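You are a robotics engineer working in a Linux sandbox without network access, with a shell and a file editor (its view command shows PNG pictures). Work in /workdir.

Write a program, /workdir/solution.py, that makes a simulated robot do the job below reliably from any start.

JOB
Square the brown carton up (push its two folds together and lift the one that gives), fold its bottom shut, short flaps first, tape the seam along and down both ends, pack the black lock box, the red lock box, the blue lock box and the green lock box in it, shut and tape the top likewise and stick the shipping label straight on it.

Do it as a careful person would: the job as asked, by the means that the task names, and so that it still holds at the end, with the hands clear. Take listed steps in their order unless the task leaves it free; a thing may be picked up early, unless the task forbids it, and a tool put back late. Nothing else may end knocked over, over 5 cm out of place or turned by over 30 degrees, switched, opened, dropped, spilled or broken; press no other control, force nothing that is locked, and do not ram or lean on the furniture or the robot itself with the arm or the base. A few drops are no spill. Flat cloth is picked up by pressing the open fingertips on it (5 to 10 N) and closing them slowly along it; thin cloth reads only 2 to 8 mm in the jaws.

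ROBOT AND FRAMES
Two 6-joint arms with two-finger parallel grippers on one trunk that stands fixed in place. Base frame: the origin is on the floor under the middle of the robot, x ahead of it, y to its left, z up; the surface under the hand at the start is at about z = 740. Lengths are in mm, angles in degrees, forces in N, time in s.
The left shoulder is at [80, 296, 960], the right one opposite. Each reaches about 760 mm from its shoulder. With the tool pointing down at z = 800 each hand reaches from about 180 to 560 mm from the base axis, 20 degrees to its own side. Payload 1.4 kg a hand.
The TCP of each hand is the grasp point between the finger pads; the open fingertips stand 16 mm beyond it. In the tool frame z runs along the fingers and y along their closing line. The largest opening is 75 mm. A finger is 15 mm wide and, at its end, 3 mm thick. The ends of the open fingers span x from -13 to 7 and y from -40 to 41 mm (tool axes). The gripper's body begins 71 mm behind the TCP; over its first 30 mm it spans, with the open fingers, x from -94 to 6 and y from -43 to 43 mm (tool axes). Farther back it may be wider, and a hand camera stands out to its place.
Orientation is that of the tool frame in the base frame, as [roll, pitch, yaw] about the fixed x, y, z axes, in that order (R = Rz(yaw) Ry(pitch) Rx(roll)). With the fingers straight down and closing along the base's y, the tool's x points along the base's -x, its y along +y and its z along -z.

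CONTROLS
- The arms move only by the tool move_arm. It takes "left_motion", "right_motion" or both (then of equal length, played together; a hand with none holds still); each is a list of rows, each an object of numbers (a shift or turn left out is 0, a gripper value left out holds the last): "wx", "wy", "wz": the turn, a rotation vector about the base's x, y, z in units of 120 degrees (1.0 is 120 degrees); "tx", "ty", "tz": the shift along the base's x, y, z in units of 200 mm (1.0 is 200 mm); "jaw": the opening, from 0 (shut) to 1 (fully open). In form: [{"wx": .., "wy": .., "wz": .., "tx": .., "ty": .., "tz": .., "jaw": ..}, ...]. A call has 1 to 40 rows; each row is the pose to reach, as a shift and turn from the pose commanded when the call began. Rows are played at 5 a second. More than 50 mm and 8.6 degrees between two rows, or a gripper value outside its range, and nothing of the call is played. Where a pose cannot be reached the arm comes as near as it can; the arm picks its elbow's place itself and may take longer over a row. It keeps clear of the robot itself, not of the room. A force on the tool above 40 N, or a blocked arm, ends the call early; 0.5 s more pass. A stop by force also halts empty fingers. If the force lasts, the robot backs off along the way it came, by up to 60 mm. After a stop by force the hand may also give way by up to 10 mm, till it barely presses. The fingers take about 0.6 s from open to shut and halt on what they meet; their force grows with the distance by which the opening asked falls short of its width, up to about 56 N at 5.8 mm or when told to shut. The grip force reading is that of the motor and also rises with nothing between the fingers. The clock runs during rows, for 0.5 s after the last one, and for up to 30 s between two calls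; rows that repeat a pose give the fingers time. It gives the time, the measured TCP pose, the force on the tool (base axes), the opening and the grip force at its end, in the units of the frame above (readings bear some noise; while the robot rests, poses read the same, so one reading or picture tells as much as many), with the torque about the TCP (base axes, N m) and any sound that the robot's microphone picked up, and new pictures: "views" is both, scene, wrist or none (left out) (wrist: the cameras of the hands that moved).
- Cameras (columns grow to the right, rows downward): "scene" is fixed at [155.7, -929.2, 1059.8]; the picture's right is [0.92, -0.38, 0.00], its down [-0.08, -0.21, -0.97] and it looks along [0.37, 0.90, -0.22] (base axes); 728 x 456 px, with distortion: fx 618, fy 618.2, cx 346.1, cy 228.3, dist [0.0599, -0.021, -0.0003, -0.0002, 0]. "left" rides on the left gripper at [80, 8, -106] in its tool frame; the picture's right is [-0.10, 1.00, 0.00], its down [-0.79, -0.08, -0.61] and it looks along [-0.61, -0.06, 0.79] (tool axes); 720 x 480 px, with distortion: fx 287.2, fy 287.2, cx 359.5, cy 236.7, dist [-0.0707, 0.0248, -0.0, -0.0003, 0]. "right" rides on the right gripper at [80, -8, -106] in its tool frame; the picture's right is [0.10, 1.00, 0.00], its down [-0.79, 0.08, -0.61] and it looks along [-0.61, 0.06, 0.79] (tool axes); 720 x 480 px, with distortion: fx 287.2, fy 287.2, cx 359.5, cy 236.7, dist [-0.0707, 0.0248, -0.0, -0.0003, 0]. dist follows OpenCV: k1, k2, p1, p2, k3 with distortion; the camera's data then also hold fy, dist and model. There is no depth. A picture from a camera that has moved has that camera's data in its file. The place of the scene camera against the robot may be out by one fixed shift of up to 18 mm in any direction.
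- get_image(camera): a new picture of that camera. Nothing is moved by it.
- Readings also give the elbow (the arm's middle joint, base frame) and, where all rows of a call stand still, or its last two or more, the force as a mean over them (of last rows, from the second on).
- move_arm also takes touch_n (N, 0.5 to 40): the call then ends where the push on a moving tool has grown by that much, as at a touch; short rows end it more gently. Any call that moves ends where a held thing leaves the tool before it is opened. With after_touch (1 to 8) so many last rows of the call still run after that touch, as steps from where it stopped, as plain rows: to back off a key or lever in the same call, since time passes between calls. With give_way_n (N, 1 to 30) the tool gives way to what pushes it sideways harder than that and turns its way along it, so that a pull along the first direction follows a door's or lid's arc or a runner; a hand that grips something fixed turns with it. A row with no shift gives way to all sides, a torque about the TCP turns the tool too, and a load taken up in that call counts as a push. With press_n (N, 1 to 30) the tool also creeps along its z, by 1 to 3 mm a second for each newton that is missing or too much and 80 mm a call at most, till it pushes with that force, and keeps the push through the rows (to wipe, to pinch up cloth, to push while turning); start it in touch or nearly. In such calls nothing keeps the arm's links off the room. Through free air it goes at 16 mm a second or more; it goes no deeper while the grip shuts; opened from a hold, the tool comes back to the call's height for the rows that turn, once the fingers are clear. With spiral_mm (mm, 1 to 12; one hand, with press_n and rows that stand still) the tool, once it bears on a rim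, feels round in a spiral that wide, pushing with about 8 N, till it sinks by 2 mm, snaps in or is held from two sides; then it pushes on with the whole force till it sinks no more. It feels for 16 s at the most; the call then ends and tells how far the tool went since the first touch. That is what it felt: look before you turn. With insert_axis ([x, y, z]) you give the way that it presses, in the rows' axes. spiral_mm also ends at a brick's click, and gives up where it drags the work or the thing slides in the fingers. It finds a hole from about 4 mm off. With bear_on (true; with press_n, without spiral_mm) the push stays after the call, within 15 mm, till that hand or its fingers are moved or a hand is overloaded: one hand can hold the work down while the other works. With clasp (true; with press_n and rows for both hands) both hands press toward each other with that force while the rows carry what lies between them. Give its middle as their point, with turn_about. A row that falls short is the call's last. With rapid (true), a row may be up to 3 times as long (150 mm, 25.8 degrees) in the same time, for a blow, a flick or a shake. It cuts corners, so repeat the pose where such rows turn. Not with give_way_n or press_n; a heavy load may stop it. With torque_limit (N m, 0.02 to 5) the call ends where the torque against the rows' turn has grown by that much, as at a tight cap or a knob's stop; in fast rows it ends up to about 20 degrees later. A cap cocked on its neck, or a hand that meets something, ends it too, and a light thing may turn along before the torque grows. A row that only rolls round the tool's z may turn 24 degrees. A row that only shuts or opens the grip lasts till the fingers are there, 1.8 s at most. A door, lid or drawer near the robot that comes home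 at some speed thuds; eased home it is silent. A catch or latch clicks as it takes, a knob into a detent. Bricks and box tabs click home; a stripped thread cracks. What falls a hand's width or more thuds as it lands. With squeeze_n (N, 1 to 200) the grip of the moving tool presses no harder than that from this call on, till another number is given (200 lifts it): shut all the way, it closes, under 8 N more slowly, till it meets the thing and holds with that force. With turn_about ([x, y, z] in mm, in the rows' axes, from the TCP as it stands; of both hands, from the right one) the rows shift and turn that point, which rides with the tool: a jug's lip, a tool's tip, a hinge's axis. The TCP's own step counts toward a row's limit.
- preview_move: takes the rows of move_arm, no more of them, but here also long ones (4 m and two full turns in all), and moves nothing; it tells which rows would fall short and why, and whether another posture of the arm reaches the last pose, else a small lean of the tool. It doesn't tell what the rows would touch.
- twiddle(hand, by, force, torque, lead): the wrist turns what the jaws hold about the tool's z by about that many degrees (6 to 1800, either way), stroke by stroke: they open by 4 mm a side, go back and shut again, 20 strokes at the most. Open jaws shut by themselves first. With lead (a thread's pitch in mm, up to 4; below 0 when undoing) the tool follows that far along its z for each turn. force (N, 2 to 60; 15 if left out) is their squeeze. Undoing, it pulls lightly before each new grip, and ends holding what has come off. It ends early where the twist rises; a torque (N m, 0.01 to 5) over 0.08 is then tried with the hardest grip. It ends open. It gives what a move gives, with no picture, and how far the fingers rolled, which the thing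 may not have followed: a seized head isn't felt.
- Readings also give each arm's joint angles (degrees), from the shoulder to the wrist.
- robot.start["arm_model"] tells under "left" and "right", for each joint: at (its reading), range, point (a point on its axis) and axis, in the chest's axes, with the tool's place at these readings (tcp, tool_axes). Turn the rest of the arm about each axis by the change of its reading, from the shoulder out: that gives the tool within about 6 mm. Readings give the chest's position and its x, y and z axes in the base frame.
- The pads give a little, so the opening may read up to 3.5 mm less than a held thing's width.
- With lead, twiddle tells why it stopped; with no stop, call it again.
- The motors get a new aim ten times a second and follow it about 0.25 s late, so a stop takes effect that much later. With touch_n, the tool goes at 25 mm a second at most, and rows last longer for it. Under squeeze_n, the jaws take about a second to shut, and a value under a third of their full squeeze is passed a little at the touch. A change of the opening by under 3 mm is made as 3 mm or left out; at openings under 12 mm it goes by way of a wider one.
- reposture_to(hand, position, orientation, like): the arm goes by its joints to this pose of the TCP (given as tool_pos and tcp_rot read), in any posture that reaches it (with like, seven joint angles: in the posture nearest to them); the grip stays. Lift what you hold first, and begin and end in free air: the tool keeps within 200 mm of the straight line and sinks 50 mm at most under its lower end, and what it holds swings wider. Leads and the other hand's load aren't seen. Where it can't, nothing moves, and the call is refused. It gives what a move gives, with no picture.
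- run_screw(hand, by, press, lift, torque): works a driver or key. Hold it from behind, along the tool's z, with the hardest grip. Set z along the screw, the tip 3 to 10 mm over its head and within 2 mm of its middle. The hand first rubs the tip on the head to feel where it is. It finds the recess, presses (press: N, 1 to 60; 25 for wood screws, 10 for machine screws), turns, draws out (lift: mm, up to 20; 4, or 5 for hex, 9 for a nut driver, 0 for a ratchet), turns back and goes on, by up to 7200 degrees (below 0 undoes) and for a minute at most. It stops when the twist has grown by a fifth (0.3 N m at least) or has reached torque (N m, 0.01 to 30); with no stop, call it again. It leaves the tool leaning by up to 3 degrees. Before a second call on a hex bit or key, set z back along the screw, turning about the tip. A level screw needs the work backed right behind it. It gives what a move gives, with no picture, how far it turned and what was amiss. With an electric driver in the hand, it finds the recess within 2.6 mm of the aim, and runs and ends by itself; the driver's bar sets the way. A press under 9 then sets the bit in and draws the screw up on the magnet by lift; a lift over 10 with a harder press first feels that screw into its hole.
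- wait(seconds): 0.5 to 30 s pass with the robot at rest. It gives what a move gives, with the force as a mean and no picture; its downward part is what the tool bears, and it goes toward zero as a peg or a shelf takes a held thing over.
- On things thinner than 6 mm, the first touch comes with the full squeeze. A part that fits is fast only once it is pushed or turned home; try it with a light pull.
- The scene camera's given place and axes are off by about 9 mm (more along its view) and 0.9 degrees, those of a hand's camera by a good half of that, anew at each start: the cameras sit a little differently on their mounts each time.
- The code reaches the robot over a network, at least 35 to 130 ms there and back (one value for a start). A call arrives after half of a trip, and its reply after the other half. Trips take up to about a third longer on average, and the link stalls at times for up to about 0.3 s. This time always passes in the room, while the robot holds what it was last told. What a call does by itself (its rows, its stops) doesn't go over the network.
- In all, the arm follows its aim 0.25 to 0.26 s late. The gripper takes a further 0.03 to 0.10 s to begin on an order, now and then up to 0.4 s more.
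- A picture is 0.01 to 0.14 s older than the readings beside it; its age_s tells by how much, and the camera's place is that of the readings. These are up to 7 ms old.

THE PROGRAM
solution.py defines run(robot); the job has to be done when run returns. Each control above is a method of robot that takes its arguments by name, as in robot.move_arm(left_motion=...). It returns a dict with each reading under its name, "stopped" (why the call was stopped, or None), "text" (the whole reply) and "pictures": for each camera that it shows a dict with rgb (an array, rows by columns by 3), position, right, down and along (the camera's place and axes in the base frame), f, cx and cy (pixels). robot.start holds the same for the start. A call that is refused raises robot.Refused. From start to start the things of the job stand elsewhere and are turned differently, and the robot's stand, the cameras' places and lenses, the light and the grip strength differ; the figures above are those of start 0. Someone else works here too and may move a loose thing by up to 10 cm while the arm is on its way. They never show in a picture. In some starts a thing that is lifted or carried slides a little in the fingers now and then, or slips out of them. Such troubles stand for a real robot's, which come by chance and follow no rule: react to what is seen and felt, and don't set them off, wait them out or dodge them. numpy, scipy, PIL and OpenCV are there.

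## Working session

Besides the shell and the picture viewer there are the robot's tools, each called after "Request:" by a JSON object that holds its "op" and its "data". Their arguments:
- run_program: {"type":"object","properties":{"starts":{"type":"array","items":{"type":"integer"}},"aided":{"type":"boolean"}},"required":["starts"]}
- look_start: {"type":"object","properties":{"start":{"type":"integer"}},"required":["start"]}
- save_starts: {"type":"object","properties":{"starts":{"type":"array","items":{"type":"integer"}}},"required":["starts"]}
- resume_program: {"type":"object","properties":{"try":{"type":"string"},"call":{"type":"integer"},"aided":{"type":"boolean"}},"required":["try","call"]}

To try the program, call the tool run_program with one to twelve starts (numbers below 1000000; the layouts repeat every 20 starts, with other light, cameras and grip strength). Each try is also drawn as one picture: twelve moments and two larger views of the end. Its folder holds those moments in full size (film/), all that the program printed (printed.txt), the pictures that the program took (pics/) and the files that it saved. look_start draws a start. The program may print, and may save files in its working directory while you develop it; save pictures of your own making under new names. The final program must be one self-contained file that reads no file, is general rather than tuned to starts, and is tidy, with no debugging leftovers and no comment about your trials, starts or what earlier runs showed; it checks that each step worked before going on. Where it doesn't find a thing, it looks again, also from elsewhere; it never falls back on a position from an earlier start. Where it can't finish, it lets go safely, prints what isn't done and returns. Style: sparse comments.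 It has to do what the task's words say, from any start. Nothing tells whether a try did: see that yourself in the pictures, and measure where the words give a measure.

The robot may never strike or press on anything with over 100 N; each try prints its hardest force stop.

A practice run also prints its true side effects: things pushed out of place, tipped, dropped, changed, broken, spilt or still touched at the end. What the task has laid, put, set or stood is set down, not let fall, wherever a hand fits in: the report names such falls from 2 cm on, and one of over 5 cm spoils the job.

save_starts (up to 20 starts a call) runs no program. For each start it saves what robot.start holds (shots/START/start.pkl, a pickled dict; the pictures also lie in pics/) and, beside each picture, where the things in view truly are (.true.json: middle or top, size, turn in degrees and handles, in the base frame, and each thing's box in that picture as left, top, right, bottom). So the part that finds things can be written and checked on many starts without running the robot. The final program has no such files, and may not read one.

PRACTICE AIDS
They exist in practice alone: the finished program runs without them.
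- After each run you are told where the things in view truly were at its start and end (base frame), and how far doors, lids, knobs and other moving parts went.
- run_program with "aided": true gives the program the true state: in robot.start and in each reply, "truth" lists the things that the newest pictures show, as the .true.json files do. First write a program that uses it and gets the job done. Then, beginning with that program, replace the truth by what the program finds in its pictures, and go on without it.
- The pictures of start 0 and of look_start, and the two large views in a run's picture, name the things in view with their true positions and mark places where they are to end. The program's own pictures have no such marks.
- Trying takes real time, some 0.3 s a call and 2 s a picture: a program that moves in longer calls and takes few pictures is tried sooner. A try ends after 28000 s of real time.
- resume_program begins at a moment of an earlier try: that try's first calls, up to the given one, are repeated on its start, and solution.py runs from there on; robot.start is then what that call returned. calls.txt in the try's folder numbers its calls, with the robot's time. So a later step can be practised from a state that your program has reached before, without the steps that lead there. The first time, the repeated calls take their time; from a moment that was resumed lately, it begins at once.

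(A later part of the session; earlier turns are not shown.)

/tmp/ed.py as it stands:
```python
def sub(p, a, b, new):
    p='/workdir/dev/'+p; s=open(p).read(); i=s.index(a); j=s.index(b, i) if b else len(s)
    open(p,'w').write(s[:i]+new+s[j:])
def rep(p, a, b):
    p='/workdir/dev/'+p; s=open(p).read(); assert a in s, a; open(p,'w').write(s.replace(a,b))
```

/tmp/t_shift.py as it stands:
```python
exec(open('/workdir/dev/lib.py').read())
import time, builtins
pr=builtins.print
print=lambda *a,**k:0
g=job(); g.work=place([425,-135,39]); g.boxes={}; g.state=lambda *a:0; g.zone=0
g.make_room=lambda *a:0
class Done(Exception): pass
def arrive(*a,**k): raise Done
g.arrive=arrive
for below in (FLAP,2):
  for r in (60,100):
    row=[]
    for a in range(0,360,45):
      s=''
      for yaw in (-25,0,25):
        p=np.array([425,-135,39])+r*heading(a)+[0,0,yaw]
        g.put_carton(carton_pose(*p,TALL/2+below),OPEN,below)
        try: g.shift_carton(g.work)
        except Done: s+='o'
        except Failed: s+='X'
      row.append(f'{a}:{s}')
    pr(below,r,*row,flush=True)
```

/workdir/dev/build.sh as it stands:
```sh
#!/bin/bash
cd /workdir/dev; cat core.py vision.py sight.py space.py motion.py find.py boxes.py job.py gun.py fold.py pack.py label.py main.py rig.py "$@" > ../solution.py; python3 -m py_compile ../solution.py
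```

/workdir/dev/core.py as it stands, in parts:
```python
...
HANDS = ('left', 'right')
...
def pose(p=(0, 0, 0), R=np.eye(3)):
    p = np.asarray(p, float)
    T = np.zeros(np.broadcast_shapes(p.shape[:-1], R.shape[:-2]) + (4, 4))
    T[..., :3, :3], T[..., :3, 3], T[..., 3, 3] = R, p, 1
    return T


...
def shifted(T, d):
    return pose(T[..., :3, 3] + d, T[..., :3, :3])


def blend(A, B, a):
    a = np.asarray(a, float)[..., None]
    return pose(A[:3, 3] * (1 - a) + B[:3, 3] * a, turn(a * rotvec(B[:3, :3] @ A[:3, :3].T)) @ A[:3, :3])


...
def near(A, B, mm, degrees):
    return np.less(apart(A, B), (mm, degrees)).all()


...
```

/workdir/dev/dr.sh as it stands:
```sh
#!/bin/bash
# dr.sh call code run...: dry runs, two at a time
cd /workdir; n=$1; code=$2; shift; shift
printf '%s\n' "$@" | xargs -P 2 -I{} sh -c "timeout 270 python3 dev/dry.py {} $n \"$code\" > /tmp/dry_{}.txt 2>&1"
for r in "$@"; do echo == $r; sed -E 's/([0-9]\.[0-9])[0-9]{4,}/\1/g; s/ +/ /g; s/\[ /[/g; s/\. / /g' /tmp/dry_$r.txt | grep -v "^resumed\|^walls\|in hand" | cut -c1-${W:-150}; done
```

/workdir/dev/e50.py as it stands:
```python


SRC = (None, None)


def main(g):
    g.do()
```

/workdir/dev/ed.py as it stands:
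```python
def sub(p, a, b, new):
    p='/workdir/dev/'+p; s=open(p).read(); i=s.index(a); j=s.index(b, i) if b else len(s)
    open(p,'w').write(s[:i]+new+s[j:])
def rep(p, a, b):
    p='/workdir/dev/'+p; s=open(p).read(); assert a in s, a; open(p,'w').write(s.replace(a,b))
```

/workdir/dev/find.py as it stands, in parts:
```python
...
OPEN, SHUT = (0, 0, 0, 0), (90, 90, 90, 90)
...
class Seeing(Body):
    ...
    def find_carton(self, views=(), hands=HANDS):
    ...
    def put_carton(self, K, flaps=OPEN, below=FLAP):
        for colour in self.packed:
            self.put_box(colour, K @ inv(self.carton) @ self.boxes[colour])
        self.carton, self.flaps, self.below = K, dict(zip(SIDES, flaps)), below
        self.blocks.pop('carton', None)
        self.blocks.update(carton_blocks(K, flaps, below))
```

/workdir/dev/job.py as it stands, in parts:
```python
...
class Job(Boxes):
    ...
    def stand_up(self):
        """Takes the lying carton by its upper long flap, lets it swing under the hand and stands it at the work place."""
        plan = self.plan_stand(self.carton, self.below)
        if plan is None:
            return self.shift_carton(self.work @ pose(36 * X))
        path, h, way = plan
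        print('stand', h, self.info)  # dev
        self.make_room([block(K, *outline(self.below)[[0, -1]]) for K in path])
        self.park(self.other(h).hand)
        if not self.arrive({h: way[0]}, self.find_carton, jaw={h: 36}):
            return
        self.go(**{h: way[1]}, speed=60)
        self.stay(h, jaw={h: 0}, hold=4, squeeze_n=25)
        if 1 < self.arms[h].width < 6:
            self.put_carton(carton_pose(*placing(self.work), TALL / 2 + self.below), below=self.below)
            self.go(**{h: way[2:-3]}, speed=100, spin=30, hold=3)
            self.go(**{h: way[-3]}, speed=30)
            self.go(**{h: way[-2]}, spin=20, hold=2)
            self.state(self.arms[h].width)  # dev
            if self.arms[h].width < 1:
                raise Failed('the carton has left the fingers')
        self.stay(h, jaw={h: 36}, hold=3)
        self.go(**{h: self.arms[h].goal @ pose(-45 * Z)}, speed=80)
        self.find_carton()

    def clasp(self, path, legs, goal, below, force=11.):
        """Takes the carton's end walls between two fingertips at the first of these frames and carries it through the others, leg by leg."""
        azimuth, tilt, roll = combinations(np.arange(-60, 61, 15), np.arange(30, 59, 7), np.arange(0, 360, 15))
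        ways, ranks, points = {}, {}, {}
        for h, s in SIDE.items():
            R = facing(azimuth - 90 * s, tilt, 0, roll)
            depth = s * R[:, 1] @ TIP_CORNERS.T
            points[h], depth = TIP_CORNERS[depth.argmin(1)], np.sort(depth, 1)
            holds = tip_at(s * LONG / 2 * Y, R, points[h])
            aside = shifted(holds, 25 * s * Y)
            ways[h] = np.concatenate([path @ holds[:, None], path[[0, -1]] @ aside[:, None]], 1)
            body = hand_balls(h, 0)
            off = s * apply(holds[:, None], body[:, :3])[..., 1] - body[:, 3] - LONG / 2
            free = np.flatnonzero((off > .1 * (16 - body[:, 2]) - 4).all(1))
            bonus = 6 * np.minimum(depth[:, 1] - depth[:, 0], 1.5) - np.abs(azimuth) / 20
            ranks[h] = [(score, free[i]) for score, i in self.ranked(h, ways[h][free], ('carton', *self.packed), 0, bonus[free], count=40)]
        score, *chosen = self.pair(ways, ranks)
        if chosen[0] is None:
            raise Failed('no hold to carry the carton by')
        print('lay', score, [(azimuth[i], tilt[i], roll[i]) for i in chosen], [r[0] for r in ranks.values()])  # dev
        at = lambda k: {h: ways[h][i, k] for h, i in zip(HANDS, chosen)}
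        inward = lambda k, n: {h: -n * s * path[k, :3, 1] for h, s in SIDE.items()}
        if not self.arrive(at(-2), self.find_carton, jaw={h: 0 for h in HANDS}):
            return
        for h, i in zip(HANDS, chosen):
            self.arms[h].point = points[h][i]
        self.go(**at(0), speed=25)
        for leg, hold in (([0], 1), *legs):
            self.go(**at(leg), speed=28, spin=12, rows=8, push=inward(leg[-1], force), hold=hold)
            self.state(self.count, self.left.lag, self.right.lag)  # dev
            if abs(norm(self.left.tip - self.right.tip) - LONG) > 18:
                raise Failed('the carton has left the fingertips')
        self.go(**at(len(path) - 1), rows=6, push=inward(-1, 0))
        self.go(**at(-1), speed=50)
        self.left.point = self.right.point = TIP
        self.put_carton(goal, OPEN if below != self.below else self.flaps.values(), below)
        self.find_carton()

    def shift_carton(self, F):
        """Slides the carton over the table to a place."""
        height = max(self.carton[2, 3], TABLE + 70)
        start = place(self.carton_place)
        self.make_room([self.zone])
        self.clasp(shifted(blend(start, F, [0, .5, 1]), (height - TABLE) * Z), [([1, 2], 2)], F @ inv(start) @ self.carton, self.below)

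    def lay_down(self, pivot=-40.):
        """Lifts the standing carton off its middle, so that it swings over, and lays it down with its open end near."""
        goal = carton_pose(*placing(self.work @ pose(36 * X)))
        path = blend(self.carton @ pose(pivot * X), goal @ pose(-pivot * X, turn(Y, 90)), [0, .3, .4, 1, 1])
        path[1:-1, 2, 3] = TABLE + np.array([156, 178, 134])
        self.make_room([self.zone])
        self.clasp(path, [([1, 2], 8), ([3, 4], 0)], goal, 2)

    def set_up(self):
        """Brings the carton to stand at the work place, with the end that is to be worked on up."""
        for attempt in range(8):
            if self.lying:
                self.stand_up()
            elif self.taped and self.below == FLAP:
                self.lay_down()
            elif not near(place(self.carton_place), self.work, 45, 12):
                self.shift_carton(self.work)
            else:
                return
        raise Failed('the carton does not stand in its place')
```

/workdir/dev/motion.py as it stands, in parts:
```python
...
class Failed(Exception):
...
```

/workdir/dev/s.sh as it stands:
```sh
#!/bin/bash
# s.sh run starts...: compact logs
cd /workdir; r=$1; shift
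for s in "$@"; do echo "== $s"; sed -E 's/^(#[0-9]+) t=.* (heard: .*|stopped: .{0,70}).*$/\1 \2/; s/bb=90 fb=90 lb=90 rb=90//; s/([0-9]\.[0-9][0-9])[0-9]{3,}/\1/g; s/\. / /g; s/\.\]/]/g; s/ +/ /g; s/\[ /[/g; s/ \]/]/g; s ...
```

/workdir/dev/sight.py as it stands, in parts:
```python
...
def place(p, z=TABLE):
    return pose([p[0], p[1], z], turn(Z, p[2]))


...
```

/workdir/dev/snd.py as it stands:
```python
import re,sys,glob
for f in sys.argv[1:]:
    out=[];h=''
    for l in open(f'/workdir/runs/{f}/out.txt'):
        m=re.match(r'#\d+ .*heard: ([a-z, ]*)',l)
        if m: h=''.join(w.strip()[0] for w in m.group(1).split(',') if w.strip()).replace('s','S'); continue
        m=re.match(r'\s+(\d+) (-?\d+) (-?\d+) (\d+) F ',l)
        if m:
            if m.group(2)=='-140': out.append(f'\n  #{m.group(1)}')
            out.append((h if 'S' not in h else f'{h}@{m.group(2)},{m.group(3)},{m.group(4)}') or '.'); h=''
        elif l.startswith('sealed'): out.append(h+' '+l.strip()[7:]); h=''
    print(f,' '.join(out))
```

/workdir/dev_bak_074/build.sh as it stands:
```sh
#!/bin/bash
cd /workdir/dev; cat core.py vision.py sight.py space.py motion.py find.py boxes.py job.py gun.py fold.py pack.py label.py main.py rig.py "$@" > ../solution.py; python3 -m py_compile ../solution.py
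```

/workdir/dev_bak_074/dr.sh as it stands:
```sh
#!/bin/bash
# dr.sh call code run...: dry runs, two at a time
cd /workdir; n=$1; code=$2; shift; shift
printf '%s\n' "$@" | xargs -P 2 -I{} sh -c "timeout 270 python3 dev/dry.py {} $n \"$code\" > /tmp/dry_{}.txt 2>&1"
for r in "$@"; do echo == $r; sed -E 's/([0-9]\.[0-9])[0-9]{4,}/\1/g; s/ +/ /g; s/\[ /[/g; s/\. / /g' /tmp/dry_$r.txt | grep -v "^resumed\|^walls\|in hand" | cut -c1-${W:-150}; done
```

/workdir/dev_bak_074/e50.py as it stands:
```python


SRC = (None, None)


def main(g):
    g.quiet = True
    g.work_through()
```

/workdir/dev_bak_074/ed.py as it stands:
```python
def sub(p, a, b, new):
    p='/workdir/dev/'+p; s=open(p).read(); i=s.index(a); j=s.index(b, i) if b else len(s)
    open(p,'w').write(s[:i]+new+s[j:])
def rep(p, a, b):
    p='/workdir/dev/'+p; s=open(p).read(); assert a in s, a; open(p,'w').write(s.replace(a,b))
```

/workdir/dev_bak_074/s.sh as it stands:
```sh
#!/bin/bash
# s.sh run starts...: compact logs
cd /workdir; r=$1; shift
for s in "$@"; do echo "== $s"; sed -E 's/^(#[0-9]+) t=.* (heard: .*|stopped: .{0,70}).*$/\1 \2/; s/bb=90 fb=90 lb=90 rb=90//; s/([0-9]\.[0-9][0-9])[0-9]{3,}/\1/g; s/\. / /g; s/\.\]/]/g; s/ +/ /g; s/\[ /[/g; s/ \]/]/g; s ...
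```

```bash
cd /workdir; grep -H "MOVED" runs/077_start184/out.txt runs/077_start206/out.txt | sed -E 's/ +/ /g; s/runs.077_start//; s/.out.txt//' | grep -v "wall\|flap" | cut -c1-100 | tail -n +8 | head -24; grep -n "found 31[0-9] carton\|found 30[0-9] carton\|found 29[0-9] carton" -A1 runs/074_start206/out.txt | cut -c1-150; grep -l "someone\|Someone" runs/*/printed.txt | head
```

```text
184: MOVED 193 brown carton [-9. -2. 0.] 2 90
184: MOVED 193 black lock box [-39. -31. 0.] 1 0
184: MOVED 199 red lock box [36. 49. 1.] 1 3
184: MOVED 200 red lock box [ 8. 8. -1.] 11 0
206: MOVED 34 brown carton [61. 2. 0.] -4 0
206: MOVED 43 brown carton [10. 1. 0.] 0 0
206: MOVED 53 brown carton [ 4. -15. 0.] 6 0
206: MOVED 84 brown carton [-19. 20. 0.] -2 0
206: MOVED 94 brown carton [16. 3. 0.] 1 0
206: MOVED 116 brown carton [-112. -93. 125.] 41 90
206: MOVED 155 brown carton [ 9. -2. 1.] 2 90
206: MOVED 231 brown carton [42. 38. 85.] -3 164
206: MOVED 232 brown carton [ 38. 31. -52.] -5 180
206: MOVED 241 brown carton [ 20. 29. -101.] 0 89
206: MOVED 242 brown carton [ 6. -5. -8.] 0 89
206: MOVED 260 black lock box [-34. -27. 0.] 1 0
206: MOVED 302 red lock box [-33. -32. 0.] 1 0
206: MOVED 316 blue lock box [ -2. -4. -13.] 0 1
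206: MOVED 337 blue lock box [ 2. 1. -9.] -1 0
206: MOVED 374 green lock box [-6. 0. -8.] 0 15
206: MOVED 532 shipping label [19. -3. 84.] 1 43
273:  found 291 carton [ 391.1 -153.6  787.5] 43.7 shear -2.8 [-5. -2. 20. -1.] [(0.85, 2588)] err [ 1.1 -1.2  0.2  1. ]
274-     K [ 386.5 -152.3  787.3] yaw 42.2 bb=90 fb=90 ft=-4 lb=90
--
294:  found 312 carton [ 389.4 -153.8  787.5] 43.9 shear -2.7 [-3. -1.  1. -1.] [(0.93, 2559)] err [-0.6 -1.4  0.2  1.2]
295-     K [ 386.5 -152.3  787.3] yaw 42.2 bb=90 fb=90 ft=-4 lb=90
--
300:  found 313 carton [ 389.4 -153.8  787.5] 43.9 shear -2.7 [-3. -1.  1. -1.] [(0.71, 591)] err [-0.6 -1.4  0.2  1.2]
301-     K [ 386.5 -152.3  787.3] yaw 42.2 bb=90 fb=90 ft=-4 lb=90
--
308:  found 319 carton [344.5 -70.5 787.5] 44.1 shear -1.9 [-4. 32.  0. -2.] [(0.27, 850), (0.89, 2793), (0.28, 696), (0.35, 1253), (0.91, 3034)] err 
309-     K [341.5 -70.3 787.2] yaw 43.5 fb=90 ft=-4 lb=90 lt=72 rw=92
```

```bash
cd /workdir/dev; cat > /tmp/e1.py <<'EOF'
from ed import *
rep('job.py', "np.arange(30, 59, 7), np.arange(0, 360, 15))", "np.arange(30, 80, 7), np.arange(0, 360, 15))")
rep('job.py', "1.5) - np.abs(azimuth) / 20\n", "1.5) - np.abs(azimuth) / 20 - np.maximum(tilt - 58, 0)\n")
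rep('job.py', """            elif not near(place(self.carton_place), self.work, 45, 12):
                self.shift_carton(self.work)
            else:
                return
""", """            elif near(place(self.carton_place), self.work, 45, 10) or not self.shift_carton(self.work):
                return
""")
rep('job.py', """        if chosen[0] is None:
            raise Failed('no hold to carry the carton by')
""", """        if chosen[0] is None:
            return False
""")
rep('job.py', """        if not self.arrive(at(-2), self.find_carton, jaw={h: 0 for h in HANDS}):
            return
""", """        if not self.arrive(at(-2), self.find_carton, jaw={h: 0 for h in HANDS}):
            return True
""")
rep('job.py', """        self.put_carton(goal, OPEN if below != self.below else self.flaps.values(), below)
        self.find_carton()
""", """        self.put_carton(goal, OPEN if below != self.below else self.flaps.values(), below)
        self.find_carton()
        return True
""")
rep('job.py', "carries it through the others, leg by leg.", "carries it through the others. False where out of reach.")
rep('job.py', "        self.clasp(shifted(blend(start, F", "        return self.clasp(shifted(blend(start, F")
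rep('job.py', "        self.clasp(path, [([1, 2], 8), ([3, 4], 0)], goal, 2)\n", """        if not (self.clasp(path, [([1, 2], 8), ([3, 4], 0)], goal, 2) or self.shift_carton(self.work)):
            raise Failed('no hold to turn the carton by')
""")
rep('job.py', """            return self.shift_carton(self.work @ pose(36 * X))
""", """            if not self.shift_carton(self.work @ pose(36 * X)):
                raise Failed('no hold to stand the carton up by')
            return
""")
EOF
PYTHONPATH=. python3 /tmp/e1.py; sed -i "s/try: g.shift_carton(g.work)/try: g.shift_carton(g.work); s+='X'/; s/for yaw in (-25,0,25)/for yaw in (-20,-10,0,10,20)/; s/for below in (FLAP,2)/for below in (2,)/" /tmp/t_shift.py; timeout 550 python3 /tmp/t_shift.py
```

```text
2 60 0:oooXX 45:ooooX 90:ooooX 135:Xoooo 180:Xoooo 225:ooooo 270:ooooX 315:oooXX
2 100 0:oooXX 45:oooXX 90:ooooo 135:XXooX 180:XooXX 225:ooooX 270:oooXX 315:ooXXX
```

```bash
cd /workdir; dev/build.sh e50.py; N=1800 W=130 dev/dr.sh 17 "g.do(1)" 077_start142 077_start206 | grep -v "stays\|^slot\|^draw\|inside\|unseen" | tail -60
```

```text
== 077_start142
 1 1000
move blue right 27.125 0 [310 140 -40.]
 close [0 0 0.] 1 1000
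 close [0 0 0.] 1 1000
move green left 30.0 0 [360 140 -20.]
 close [0 0 0.] 1 1000
 aside left 261 [232.1 360.8 990 ]
 close [0 0 0.] 1 1000
STEP 7 folding and taping the top 274 666.1 70
short 32.7
long [(45.8, 0), (25.6, 180)]
last 34.8 [45 -90 40] [30 -15 270 0.] 0
steady 16.5 8.3 84 120 40 180
sealed True True
STEP 8 putting the tape gun back 365 832.7 87
move gun [515.2 -493.1 10.2] -70 0 0 30.0
STEP 9 labelling 375 850.3 88
label 11.25 15 0 1
dabs 29.5 10 0 90
 stuck [0 0 0.] []
dabs 29.5 10 0 90
STEP 10 clearing the hands 463 979.3 96
DONE 464 981.5
 end 981.5 96
== 077_start206
w 2.8 [8, 20, 0, -90]
move blue right 12.3 0 [360 90 160.]
 close [0 0 0.] 1 1000
 close [0 0 0.] 1 1000
move green left 30.0 0 [335 115 -20.]
 close [0 0 0.] 1 1000
 aside left 282 [232.1 360.8 990 ]
 close [0 0 0.] 1 1000
STEP 7 folding and taping the top 295 709.6 64
short 32.7
long [(43.1, 0), (25.2, 180)]
last 34.8 [55 -90 40] [30 0 240 0.5] 0
steady 18.0 8.3 84 110 40 180
sealed True True
STEP 8 putting the tape gun back 386 875.8 80
move gun [470.6 -521.8 7.4] -70 0 0 30.0
STEP 9 labelling 396 893.2 80
label 10.0 20 0 -1
dabs 28.5 0 0 90
 stuck [0 0 0.] []
dabs 28.5 0 0 90
STEP 10 clearing the hands 484 1021.8 87
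DONE 485 1023.8
 end 1023.8 87
```

Request:
{"op": "run_program", "data": {"starts": [100,121,142,163,184,206], "aided": true}}

```text
start 100: the program ran to its end; ended at 1091 s after 475 calls; force stops 0; side effects: none; picture: runs/078_start100/film.png
truly, at the start (base frame, mm): brown carton middle [415.0, -91.0, 742.0], turned -110.0 degrees; black lock box middle [336.0, 121.0, 758.0], turned -149.0 degrees; brown carton inside top [378.0, -78.0, 818.0], turned -110.0 degrees; red lock box middle [314.0, 288.0, 758.0], turned 158.0 degrees; blue lock box middle [522.0, 112.0, 758.0], turned 165.0 degrees; green lock box middle [478.0, 234.0, 758.0], turned -9.0 degrees; shipping label middle [679.0, 115.0, 815.0], turned -83.0 degrees; brown carton front bottom flap middle [336.0, -63.0, 742.0], turned to 0.0 degrees (shut 90.0, open 0.0); brown carton left bottom flap middle [352.0, -31.0, 748.0], turned to 0.0 degrees (shut 90.0, open 0.0); brown carton back bottom flap middle [286.0, -204.0, 751.0], turned to 0.0 degrees (shut 90.0, open 0.0); brown carton left wall middle [427.0, -58.0, 748.0], turned to 2.0 degrees (shut 90.0, open 0.0); brown carton right bottom flap middle [278.0, -239.0, 744.0], turned to -0.0 degrees (shut 90.0, open 0.0); brown carton back wall middle [365.0, -232.0, 751.0], turned to 178.0 degrees (shut 90.0, open 0.0); brown carton right wall middle [353.0, -266.0, 744.0], turned to 2.0 degrees (shut 90.0, open 0.0); brown carton left top flap middle [502.0, -85.0, 748.0], turned to 0.0 degrees (shut 90.0, open 0.0); brown carton front top flap middle [494.0, -120.0, 742.0], turned to 0.0 degrees (shut 90.0, open 0.0)
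truly, at the end (base frame, mm): brown carton middle [478.0, -84.0, 787.0], turned -48.0 degrees; shipping label middle [403.0, -166.0, 835.0], turned -138.0 degrees; brown carton back top flap middle [394.0, -162.0, 833.0], turned to 90.2 degrees (shut 90.0, open 0.0); brown carton back wall middle [366.0, -188.0, 787.0], turned to 90.7 degrees (shut 90.0, open 0.0); brown carton right top flap middle [471.0, -191.0, 829.0], turned to 89.9 degrees (shut 90.0, open 0.0); brown carton left top flap middle [373.0, -81.0, 829.0], turned to 89.9 degrees (shut 90.0, open 0.0); brown carton back bottom flap middle [394.0, -162.0, 742.0], turned to 90.0 degrees (shut 90.0, open 0.0); blue tape gun middle [455.0, -415.0, 769.0], turned 14.0 degrees; brown carton front top flap middle [450.0, -109.0, 833.0], turned to 90.2 degrees (shut 90.0, open 0.0); brown carton right wall middle [497.0, -219.0, 787.0], turned to 89.3 degrees (shut 90.0, open 0.0); brown carton left wall middle [347.0, -53.0, 787.0], turned to 89.3 degrees (shut 90.0, open 0.0)
truly, parts that move: brown carton front bottom flap turns from 90 (shut) to 0 (open) degrees: 0 at the start, -3.8 to 90.3 on the way, 90 at the end; brown carton left bottom flap turns from 90 (shut) to 0 (open) degrees: 0 at the start, 0 to 121.6 on the way, 89.7 at the end; brown carton back bottom flap turns from 90 (shut) to 0 (open) degrees: 0 at the start, -12.6 to 90.3 on the way, 90 at the end; brown carton left wall turns from 90 (shut) to 0 (open) degrees: 2 at the start, 2 to 91.9 on the way, 89.3 at the end; brown carton right bottom flap turns from 90 (shut) to 0 (open) degrees: -0 at the start, -0 to 123 on the way, 89.7 at the end; brown carton back wall turns from 90 (shut) to 0 (open) degrees: 178 at the start,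 45 to 178 on the way, 90.7 at the end; brown carton right wall turns from 90 (shut) to 0 (open) degrees: 2 at the start, 2 to 135 on the way, 89.3 at the end; brown carton left top flap turns from 90 (shut) to 0 (open) degrees: 0 at the start, 0 to 120.6 on the way, 89.9 at the end

start 121: the program ran to its end; ended at 1076 s after 464 calls; force stops 0; side effects: none; picture: runs/078_start121/film.png
truly, at the start (base frame, mm): brown carton middle [470.0, -23.0, 742.0], turned -82.0 degrees; black lock box middle [268.0, 166.0, 758.0], turned -104.0 degrees; brown carton inside top [430.0, -29.0, 818.0], turned -82.0 degrees; red lock box middle [314.0, 290.0, 758.0], turned 99.0 degrees; blue lock box middle [472.0, 174.0, 758.0], turned 136.0 degrees; green lock box middle [455.0, 325.0, 758.0], turned 154.0 degrees; shipping label middle [630.0, 228.0, 815.0], turned -102.0 degrees; brown carton left bottom flap middle [385.0, 0.0, 748.0], turned to 0.0 degrees (shut 90.0, open 0.0); brown carton front bottom flap middle [387.0, -35.0, 742.0], turned to 0.0 degrees (shut 90.0, open 0.0); brown carton left wall middle [465.0, 12.0, 748.0], turned to 2.0 degrees (shut 90.0, open 0.0); brown carton back bottom flap middle [409.0, -183.0, 751.0], turned to 0.0 degrees (shut 90.0, open 0.0); brown carton back wall middle [492.0, -171.0, 751.0], turned to 178.0 degrees (shut 90.0, open 0.0); brown carton left top flap middle [544.0, 23.0, 748.0], turned to 0.0 degrees (shut 90.0, open 0.0); brown carton front top flap middle [553.0, -11.0, 742.0], turned to 0.0 degrees (shut 90.0, open 0.0); label feeder middle [656.0, 223.0, 777.0], turned -102.0 degrees; brown carton back top flap middle [574.0, -159.0, 751.0], turned to 0.0 degrees (shut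 90.0, open 0.0)
truly, at the end (base frame, mm): brown carton middle [461.0, -54.0, 787.0], turned -50.0 degrees; shipping label middle [381.0, -131.0, 835.0], turned -140.0 degrees; blue tape gun middle [390.0, -358.0, 769.0], turned 6.0 degrees; brown carton back top flap middle [374.0, -129.0, 833.0], turned to 90.2 degrees (shut 90.0, open 0.0); brown carton back wall middle [345.0, -154.0, 787.0], turned to 90.8 degrees (shut 90.0, open 0.0); brown carton right top flap middle [450.0, -160.0, 829.0], turned to 89.9 degrees (shut 90.0, open 0.0); brown carton right wall middle [475.0, -189.0, 787.0], turned to 89.2 degrees (shut 90.0, open 0.0); brown carton left top flap middle [356.0, -47.0, 829.0], turned to 89.9 degrees (shut 90.0, open 0.0); brown carton back bottom flap middle [374.0, -129.0, 742.0], turned to 90.0 degrees (shut 90.0, open 0.0); brown carton front top flap middle [432.0, -78.0, 833.0], turned to 90.2 degrees (shut 90.0, open 0.0); brown carton left wall middle [331.0, -18.0, 787.0], turned to 89.2 degrees (shut 90.0, open 0.0)
truly, parts that move: brown carton left bottom flap turns from 90 (shut) to 0 (open) degrees: 0 at the start, 0 to 119.7 on the way, 89.7 at the end; brown carton front bottom flap turns from 90 (shut) to 0 (open) degrees: 0 at the start, -0.1 to 90.3 on the way, 90 at the end; brown carton left wall turns from 90 (shut) to 0 (open) degrees: 2 at the start, 2 to 92 on the way, 89.2 at the end; brown carton back bottom flap turns from 90 (shut) to 0 (open) degrees: 0 at the start, -14.6 to 90.3 on the way, 90 at the end; brown carton back wall turns from 90 (shut) to 0 (open) degrees: 178 at the start, 45 to 178 on the way, 90.8 at the end; brown carton left top flap turns from 90 (shut) to 0 (open) degrees: 0 at the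 start, 0 to 119 on the way, 89.9 at the end; brown carton front top flap turns from 90 (shut) to 0 (open) degrees: 0 at the start, -14.5 to 90.3 on the way, 90.2 at the end; brown carton back top flap turns from 90 (shut) to 0 (open) degrees: 0 at the start, -1 to 90.3 on the way, 90.2 at the end

start 142: the program ran to its end; ended at 1078 s after 470 calls; force stops 0; side effects: none; picture: runs/078_start142/film.png
truly, at the start (base frame, mm): brown carton middle [384.0, -91.0, 742.0], turned -90.0 degrees; black lock box middle [368.0, 74.0, 758.0], turned 164.0 degrees; brown carton inside top [344.0, -91.0, 818.0], turned -90.0 degrees; red lock box middle [311.0, 221.0, 758.0], turned -41.0 degrees; blue lock box middle [620.0, -31.0, 758.0], turned -16.0 degrees; green lock box middle [453.0, 223.0, 758.0], turned 52.0 degrees; shipping label middle [625.0, 130.0, 815.0], turned -90.0 degrees; brown carton left bottom flap middle [304.0, -56.0, 748.0], turned to 0.0 degrees (shut 90.0, open 0.0); brown carton front bottom flap middle [300.0, -91.0, 742.0], turned to 0.0 degrees (shut 90.0, open 0.0); brown carton left wall middle [384.0, -56.0, 748.0], turned to 2.0 degrees (shut 90.0, open 0.0); brown carton back bottom flap middle [300.0, -241.0, 751.0], turned to 0.0 degrees (shut 90.0, open 0.0); brown carton back wall middle [384.0, -241.0, 751.0], turned to 178.0 degrees (shut 90.0, open 0.0); brown carton right bottom flap middle [304.0, -276.0, 744.0], turned to -0.0 degrees (shut 90.0, open 0.0); brown carton left top flap middle [464.0, -56.0, 748.0], turned to 0.0 degrees (shut 90.0, open 0.0); brown carton front top flap middle [468.0, -91.0, 742.0], turned to 0.0 degrees (shut 90.0, open 0.0); brown carton right wall middle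 [383.0, -276.0, 744.0], turned to 2.0 degrees (shut 90.0, open 0.0)
truly, at the end (base frame, mm): brown carton middle [476.0, -96.0, 787.0], turned -50.0 degrees; shipping label middle [399.0, -175.0, 835.0], turned -140.0 degrees; brown carton back top flap middle [389.0, -172.0, 833.0], turned to 90.2 degrees (shut 90.0, open 0.0); brown carton back wall middle [360.0, -196.0, 787.0], turned to 91.2 degrees (shut 90.0, open 0.0); brown carton right top flap middle [464.0, -203.0, 829.0], turned to 89.9 degrees (shut 90.0, open 0.0); brown carton left top flap middle [372.0, -89.0, 829.0], turned to 89.9 degrees (shut 90.0, open 0.0); brown carton back bottom flap middle [389.0, -172.0, 742.0], turned to 90.0 degrees (shut 90.0, open 0.0); brown carton front top flap middle [447.0, -120.0, 833.0], turned to 90.2 degrees (shut 90.0, open 0.0); brown carton right wall middle [489.0, -232.0, 787.0], turned to 88.8 degrees (shut 90.0, open 0.0); brown carton left wall middle [347.0, -60.0, 787.0], turned to 88.8 degrees (shut 90.0, open 0.0); blue tape gun middle [514.0, -495.0, 769.0], turned 10.0 degrees
truly, parts that move: brown carton left bottom flap turns from 90 (shut) to 0 (open) degrees: 0 at the start, 0 to 120.8 on the way, 89.7 at the end; brown carton front bottom flap turns from 90 (shut) to 0 (open) degrees: 0 at the start, -2.1 to 90.3 on the way, 90 at the end; brown carton left wall turns from 90 (shut) to 0 (open) degrees: 2 at the start, 2 to 135 on the way, 88.8 at the end; brown carton back bottom flap turns from 90 (shut) to 0 (open) degrees: 0 at the start, -13.6 to 90.3 on the way, 90 at the end; brown carton back wall turns from 90 (shut) to 0 (open) degrees: 178 at the start, 45 to 178 on the way, 91.2 at the end; brown carton right bottom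 flap turns from 90 (shut) to 0 (open) degrees: -0 at the start, -0 to 122 on the way, 89.7 at the end; brown carton left top flap turns from 90 (shut) to 0 (open) degrees: 0 at the start, 0 to 119.7 on the way, 89.9 at the end; brown carton front top flap turns from 90 (shut) to 0 (open) degrees: 0 at the start, -15.6 to 90.3 on the way, 90.2 at the end

start 163: the program ran to its end; ended at 1079 s after 481 calls; force stops 1, the hardest at 40 N; side effects: none; picture: runs/078_start163/film.png
truly, at the start (base frame, mm): brown carton middle [449.0, -12.0, 742.0], turned -90.0 degrees; black lock box middle [455.0, 172.0, 758.0], turned 76.0 degrees; brown carton inside top [410.0, -12.0, 818.0], turned -90.0 degrees; red lock box middle [367.0, 295.0, 758.0], turned 22.0 degrees; blue lock box middle [587.0, 175.0, 758.0], turned -74.0 degrees; green lock box middle [517.0, 300.0, 758.0], turned -6.0 degrees; shipping label middle [691.0, 159.0, 815.0], turned -93.0 degrees; brown carton front bottom flap middle [366.0, -11.0, 742.0], turned to 0.0 degrees (shut 90.0, open 0.0); brown carton left bottom flap middle [370.0, 24.0, 748.0], turned to 0.0 degrees (shut 90.0, open 0.0); brown carton back bottom flap middle [365.0, -161.0, 751.0], turned to 0.0 degrees (shut 90.0, open 0.0); brown carton right bottom flap middle [368.0, -196.0, 744.0], turned to -0.0 degrees (shut 90.0, open 0.0); brown carton left wall middle [450.0, 23.0, 748.0], turned to 2.0 degrees (shut 90.0, open 0.0); brown carton back wall middle [449.0, -162.0, 751.0], turned to 178.0 degrees (shut 90.0, open 0.0); brown carton right wall middle [448.0, -197.0, 744.0], turned to 2.0 degrees (shut 90.0, open 0.0); brown carton left top flap middle [530.0, 23.0, 748.0],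 turned to 0.0 degrees (shut 90.0, open 0.0); brown carton front top flap middle [533.0, -12.0, 742.0], turned to 0.0 degrees (shut 90.0, open 0.0)
truly, at the end (base frame, mm): brown carton middle [493.0, -92.0, 787.0], turned -50.0 degrees; shipping label middle [414.0, -169.0, 835.0], turned -140.0 degrees; brown carton back top flap middle [404.0, -166.0, 833.0], turned to 90.3 degrees (shut 90.0, open 0.0); brown carton back wall middle [375.0, -190.0, 787.0], turned to 90.3 degrees (shut 90.0, open 0.0); brown carton right top flap middle [481.0, -198.0, 829.0], turned to 89.9 degrees (shut 90.0, open 0.0); brown carton left top flap middle [387.0, -84.0, 829.0], turned to 89.9 degrees (shut 90.0, open 0.0); brown carton back bottom flap middle [404.0, -166.0, 742.0], turned to 90.0 degrees (shut 90.0, open 0.0); brown carton front top flap middle [463.0, -116.0, 833.0], turned to 90.2 degrees (shut 90.0, open 0.0); brown carton right wall middle [505.0, -227.0, 787.0], turned to 89.7 degrees (shut 90.0, open 0.0); blue tape gun middle [493.0, -388.0, 769.0], turned 1.0 degrees; brown carton left wall middle [362.0, -55.0, 787.0], turned to 89.7 degrees (shut 90.0, open 0.0)
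truly, parts that move: brown carton front bottom flap turns from 90 (shut) to 0 (open) degrees: 0 at the start, -4.6 to 90.3 on the way, 90 at the end; brown carton left bottom flap turns from 90 (shut) to 0 (open) degrees: 0 at the start, 0 to 118.1 on the way, 89.7 at the end; brown carton back bottom flap turns from 90 (shut) to 0 (open) degrees: 0 at the start, -13.7 to 90.3 on the way, 90 at the end; brown carton right bottom flap turns from 90 (shut) to 0 (open) degrees: -0 at the start, -0 to 123.2 on the way, 89.7 at the end; brown carton left wall turns from 90 (shut) to 0 (open) degrees: 2 at the start, 2 to 135 on the way, 89.7 at the end; brown carton back wall turns from 90 (shut) to 0 (open) degrees: 178 at the start, 45 to 178 on the way, 90.3 at the end; brown carton right wall turns from 90 (shut) to 0 (open) degrees: 2 at the start, 2 to 135 on the way, 89.7 at the end; brown carton left top flap turns from 90 (shut) to 0 (open) degrees: 0 at the start, 0 to 119.8 on the way, 89.9 at the end

start 184: the program ran to its end; ended at 1398 s after 595 calls; force stops 0; side effects: none; picture: runs/078_start184/film.png
truly, at the start (base frame, mm): brown carton middle [309.0, -85.0, 742.0], turned -95.0 degrees; black lock box middle [288.0, 162.0, 758.0], turned 129.0 degrees; brown carton inside top [269.0, -81.0, 818.0], turned -95.0 degrees; red lock box middle [255.0, 291.0, 758.0], turned -107.0 degrees; blue lock box middle [433.0, 168.0, 758.0], turned 39.0 degrees; green lock box middle [371.0, 320.0, 758.0], turned -83.0 degrees; shipping label middle [622.0, 162.0, 815.0], turned -58.0 degrees; brown carton left wall middle [312.0, -50.0, 748.0], turned to 2.0 degrees (shut 90.0, open 0.0); brown carton left bottom flap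 middle [232.0, -42.0, 748.0], turned to 0.0 degrees (shut 90.0, open 0.0); brown carton front bottom flap middle [225.0, -77.0, 742.0], turned to 0.0 degrees (shut 90.0, open 0.0); brown carton left top flap middle [391.0, -57.0, 748.0], turned to 0.0 degrees (shut 90.0, open 0.0); brown carton front top flap middle [392.0, -93.0, 742.0], turned to 0.0 degrees (shut 90.0, open 0.0); brown carton back wall middle [294.0, -234.0, 751.0], turned to 178.0 degrees (shut 90.0, open 0.0); brown carton back bottom flap middle [211.0, -226.0, 751.0], turned to 0.0 degrees (shut 90.0, open 0.0); brown carton back top flap middle [378.0, -242.0, 751.0], turned to 0.0 degrees (shut 90.0, open 0.0); brown carton right wall middle [291.0, -269.0, 744.0], turned to 2.0 degrees (shut 90.0, open 0.0)
truly, at the end (base frame, mm): brown carton middle [449.0, -100.0, 787.0], turned -51.0 degrees; shipping label middle [373.0, -173.0, 835.0], turned -140.0 degrees; brown carton back top flap middle [360.0, -173.0, 833.0], turned to 90.2 degrees (shut 90.0, open 0.0); brown carton back wall middle [330.0, -197.0, 787.0], turned to 90.5 degrees (shut 90.0, open 0.0); brown carton right top flap middle [436.0, -206.0, 829.0], turned to 89.9 degrees (shut 90.0, open 0.0); blue tape gun middle [384.0, -430.0, 769.0], turned 10.0 degrees; brown carton left top flap middle [343.0, -91.0, 829.0], turned to 89.9 degrees (shut 90.0, open 0.0); brown carton right wall middle [460.0, -236.0, 787.0], turned to 89.5 degrees (shut 90.0, open 0.0); brown carton front top flap middle [419.0, -124.0, 833.0], turned to 90.2 degrees (shut 90.0, open 0.0); brown carton back bottom flap middle [360.0, -173.0, 742.0], turned to 90.0 degrees (shut 90.0, open 0.0); brown carton left wall middle [319.0, -61.0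, 787.0], turned to 89.5 degrees (shut 90.0, open 0.0)
truly, parts that move: brown carton left wall turns from 90 (shut) to 0 (open) degrees: 2 at the start, 2 to 91.9 on the way, 89.5 at the end; brown carton left bottom flap turns from 90 (shut) to 0 (open) degrees: 0 at the start, 0 to 123.2 on the way, 89.7 at the end; brown carton front bottom flap turns from 90 (shut) to 0 (open) degrees: 0 at the start, 0 to 90.3 on the way, 90 at the end; brown carton left top flap turns from 90 (shut) to 0 (open) degrees: 0 at the start, 0 to 123.5 on the way, 89.9 at the end; brown carton front top flap turns from 90 (shut) to 0 (open) degrees: 0 at the start, -14.2 to 90.3 on the way, 90.2 at the end; brown carton back wall turns from 90 (shut) to 0 (open) degrees: 178 at the start, 45 to 178 on the way, 90.5 at the end; brown carton back bottom flap turns from 90 (shut) to 0 (open) degrees: 0 at the start, -15.4 to 90.3 on the way, 90 at the end; brown carton back top flap turns from 90 (shut) to 0 (open) degrees: 0 at the start, -1.8 to 90.4 on the way, 90.2 at the end

start 206: the program ran to its end; ended at 1240 s after 506 calls; force stops 1, the hardest at 65 N; side effects: none; picture: runs/078_start206/film.png
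truly, at the start (base frame, mm): brown carton middle [355.0, -82.0, 742.0], turned -91.0 degrees; black lock box middle [356.0, 122.0, 758.0], turned -10.0 degrees; brown carton inside top [315.0, -81.0, 818.0], turned -91.0 degrees; red lock box middle [367.0, 276.0, 758.0], turned -13.0 degrees; blue lock box middle [634.0, -77.0, 758.0], turned 175.0 degrees; green lock box middle [525.0, 58.0, 758.0], turned -164.0 degrees; shipping label middle [636.0, 149.0, 815.0], turned -98.0 degrees; brown carton left bottom flap middle [276.0, -46.0, 748.0], turned to 0.0 degrees (shut 90.0, open 0.0); brown carton left wall middle [356.0, -47.0, 748.0], turned to 2.0 degrees (shut 90.0, open 0.0); brown carton front bottom flap middle [271.0, -81.0, 742.0], turned to 0.0 degrees (shut 90.0, open 0.0); brown carton left top flap middle [435.0, -48.0, 748.0], turned to 0.0 degrees (shut 90.0, open 0.0); brown carton front top flap middle [439.0, -83.0, 742.0], turned to 0.0 degrees (shut 90.0, open 0.0); brown carton back bottom flap middle [269.0, -231.0, 751.0], turned to 0.0 degrees (shut 90.0, open 0.0); brown carton back wall middle [353.0, -232.0, 751.0], turned to 178.0 degrees (shut 90.0, open 0.0); brown carton right bottom flap middle [272.0, -266.0, 744.0], turned to -0.0 degrees (shut 90.0, open 0.0); brown carton right wall middle [352.0, -267.0, 744.0], turned to 2.0 degrees (shut 90.0, open 0.0)
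truly, at the end (base frame, mm): brown carton middle [435.0, -117.0, 787.0], turned -50.0 degrees; red lock box middle [382.0, -239.0, 765.0], turned -45.0 degrees; green lock box middle [433.0, -180.0, 765.0], turned 131.0 degrees; shipping label middle [636.0, 149.0, 815.0], turned -98.0 degrees; brown carton back top flap middle [339.0, -199.0, 859.0], turned to 46.3 degrees (shut 90.0, open 0.0); brown carton back wall middle [318.0, -217.0, 787.0], turned to 90.1 degrees (shut 90.0, open 0.0); brown carton right top flap middle [425.0, -223.0, 831.0], turned to 86.6 degrees (shut 90.0, open 0.0); brown carton left top flap middle [329.0, -111.0, 831.0], turned to 86.6 degrees (shut 90.0, open 0.0); brown carton front top flap middle [421.0, -129.0, 866.0], turned to 29.2 degrees (shut 90.0, open 0.0); brown carton back bottom flap middle [347.0, -192.0, 742.0], turned to 90.0 degrees (shut 90.0, open 0.0); brown carton right wall middle [449.0, -252.0, 787.0], turned to 89.9 degrees (shut 90.0, open 0.0); brown carton left wall middle [304.0, -82.0, 787.0], turned to 89.9 degrees (shut 90.0, open 0.0); brown carton right bottom flap middle [425.0, -223.0, 745.0], turned to 89.7 degrees (shut 90.0, open 0.0); blue tape gun middle [415.0, -519.0, 769.0], turned 50.0 degrees
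truly, parts that move: brown carton left bottom flap turns from 90 (shut) to 0 (open) degrees: 0 at the start, 0 to 121.6 on the way, 89.7 at the end; brown carton left wall turns from 90 (shut) to 0 (open) degrees: 2 at the start, 2 to 91.9 on the way, 89.9 at the end; brown carton front bottom flap turns from 90 (shut) to 0 (open) degrees: 0 at the start, -1.9 to 90.3 on the way, 90 at the end; brown carton left top flap turns from 90 (shut) to 0 (open) degrees: 0 at the start, 0 to 126 on the way, 86.6 at the end; brown carton front top flap turns from 90 (shut) to 0 (open) degrees: 0 at the start, -14.7 to 52.5 on the way, 29.2 at the end; brown carton back bottom flap turns from 90 (shut) to 0 (open) degrees: 0 at the start, -13.5 to 90.3 on the way, 90 at the end; brown carton back wall turns from 90 (shut) to 0 (open) degrees: 178 at the start, 45 to 178 on the way, 90.1 at the end; brown carton right bottom flap turns from 90 (shut) to 0 (open) degrees: -0 at the start, -0 to 121.7 on the way, 89.7 at the end
```

```bash
cd /workdir; G="Trouble|TROUBLE|RECOV|MOVED.*(lock|gun)|sealed|stopped|DONE|Not done|Error|unseen \['|TIGHT|stuck|^steady [0-9]" W=130 dev/s.sh 078 100 121 142 163 184 206 | grep -v "MOVED.* \[-[34][0-9] -[23][0-9] 0\]"; python3 dev/snd.py 078_start{100,121,142,163,184,206}
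```

```text
== 100
steady 18.78 6.66 72 120 50 180
sealed True True
steady 17.91 6.66 72 120 50 180
sealed True True
 stuck [3 9 0.3] [(1.0, 384)]
DONE 475 1090.7
== 121
steady 16.85 5.0 72 130 60 180
sealed True True
steady 16.27 5.0 72 120 60 180
sealed True True
 stuck [3.2 7 0.7] [(1.0, 384)]
DONE 464 1076.4
== 142
steady 19.29 6.66 72 110 50 180
sealed True True
Trouble with packing the boxes: the right hand cannot reach [613 -17 788]
TROUBLE at 225
steady 17.23 6.66 72 110 50 180
sealed True True
 stuck [1.8 10.7 -0.1] [(0.65, 251), (1.0, 384), (0.51, 194), (0.62, 238), (0.37, 132)]
DONE 470 1078.0
== 163
steady 16.23 6.66 84 110 50 180
sealed True True
#202 stopped: stopped in row 5 (left hand): the force on the tool passed its limit a
Trouble with packing the boxes: stopped in row 5 (left hand): the force on the tool passed its limit at 40 N (the readings are fro
TROUBLE at 202
steady 16.79 6.66 84 110 50 180
sealed True True
 stuck [1.3 6.8 0.7] [(1.0, 384)]
DONE 481 1079.0
== 184
steady 16.41 6.66 72 120 50 180
sealed True True
 TIGHT left 163 26 -9.0
Trouble with packing the boxes: an arm fell short of its aim
TROUBLE at 192
Trouble with folding and taping the top: the last flap does not fold
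TROUBLE at 318
Trouble with folding and taping the top: the last flap does not fold
TROUBLE at 355
Trouble with folding and taping the top: the tape gun has slid in the fingers
TROUBLE at 397
steady 16.46 8.33 72 100 40 180
sealed True True
 stuck [-2.1 7.1 0.8] [(1.0, 384)]
DONE 595 1397.7
== 206
steady 15.65 8.33 72 110 40 180
sealed True True
#233 stopped: stopped in row 6 (left hand): the force on the tool passed its limit a
Trouble with turning it over: stopped in row 6 (left hand): the force on the tool passed its limit at 65 N (the readings are from 
TROUBLE at 233
Trouble with folding and taping the top: the last flap does not fold
TROUBLE at 393
Trouble with folding and taping the top: the last flap does not fold
TROUBLE at 423
Trouble with folding and taping the top: the last flap does not fold
TROUBLE at 453
Trouble with folding and taping the top: the last flap does not fold
TROUBLE at 490
Trouble with folding and taping the top: no room to fold the long flaps
TROUBLE at 499
Not done: folding and taping the top, putting the tape gun back, labelling, clearing the hands
078_start100 
  #107 . . . . r r r . . . . r . r r r r r r rr . . . . r r r . S@125,-62,41 .  True True 
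  #333 . . . r rSr@-125,-45,0 r r . . . r . . r r r r r r r . . . . r r r Sr@125,-62,47 . S@126,-62,36 .  True True
078_start121 
  #107 . . . . . r r . . . r . r r r r rr rr r r . . . r . . r r S@125,-62,41 .  True True 
  #322 . . . r r Sr@-125,-28,0 r . . . . r . r r r r r r r . . . . r . r rSr@125,-62,47 . S@126,-62,36 .  True True
078_start142 
  #117 . . . . r . r . . . . r . r r r r r r r . . . . r r . r . S@126,-62,36 .  True True 
  #328 . . . r rSr@-125,-45,0 . r . . . . r . r r r r r rr r . . . . r r . rSr@125,-62,47 . S@126,-62,36 .  True True
078_start163 
  #107 . . . . r r r . . . r . . r r r r r r r . . . . r . r r . S@126,-62,36 .  True True 
  #339 . . . r rSr@-125,-45,0 r r . . . r . . r r r r r r r . . . . r . r rSr@125,-62,47 . S@126,-62,36 .  True True
078_start184 
  #111 . . . . r r r . . . . r . r r r r r r r . . . . r . r . S@125,-62,41 .  True True 
  #453 . . . r rSr@-125,-45,0 r r . . . . r . r r r r r rr r . . . r . . r Sr@125,-62,47 . S@126,-62,36 .  True True
078_start206 
  #157 . . . . r r r . . . . r . r r r r r r r . . . . r r r . . S@126,-62,36 .  True True
```

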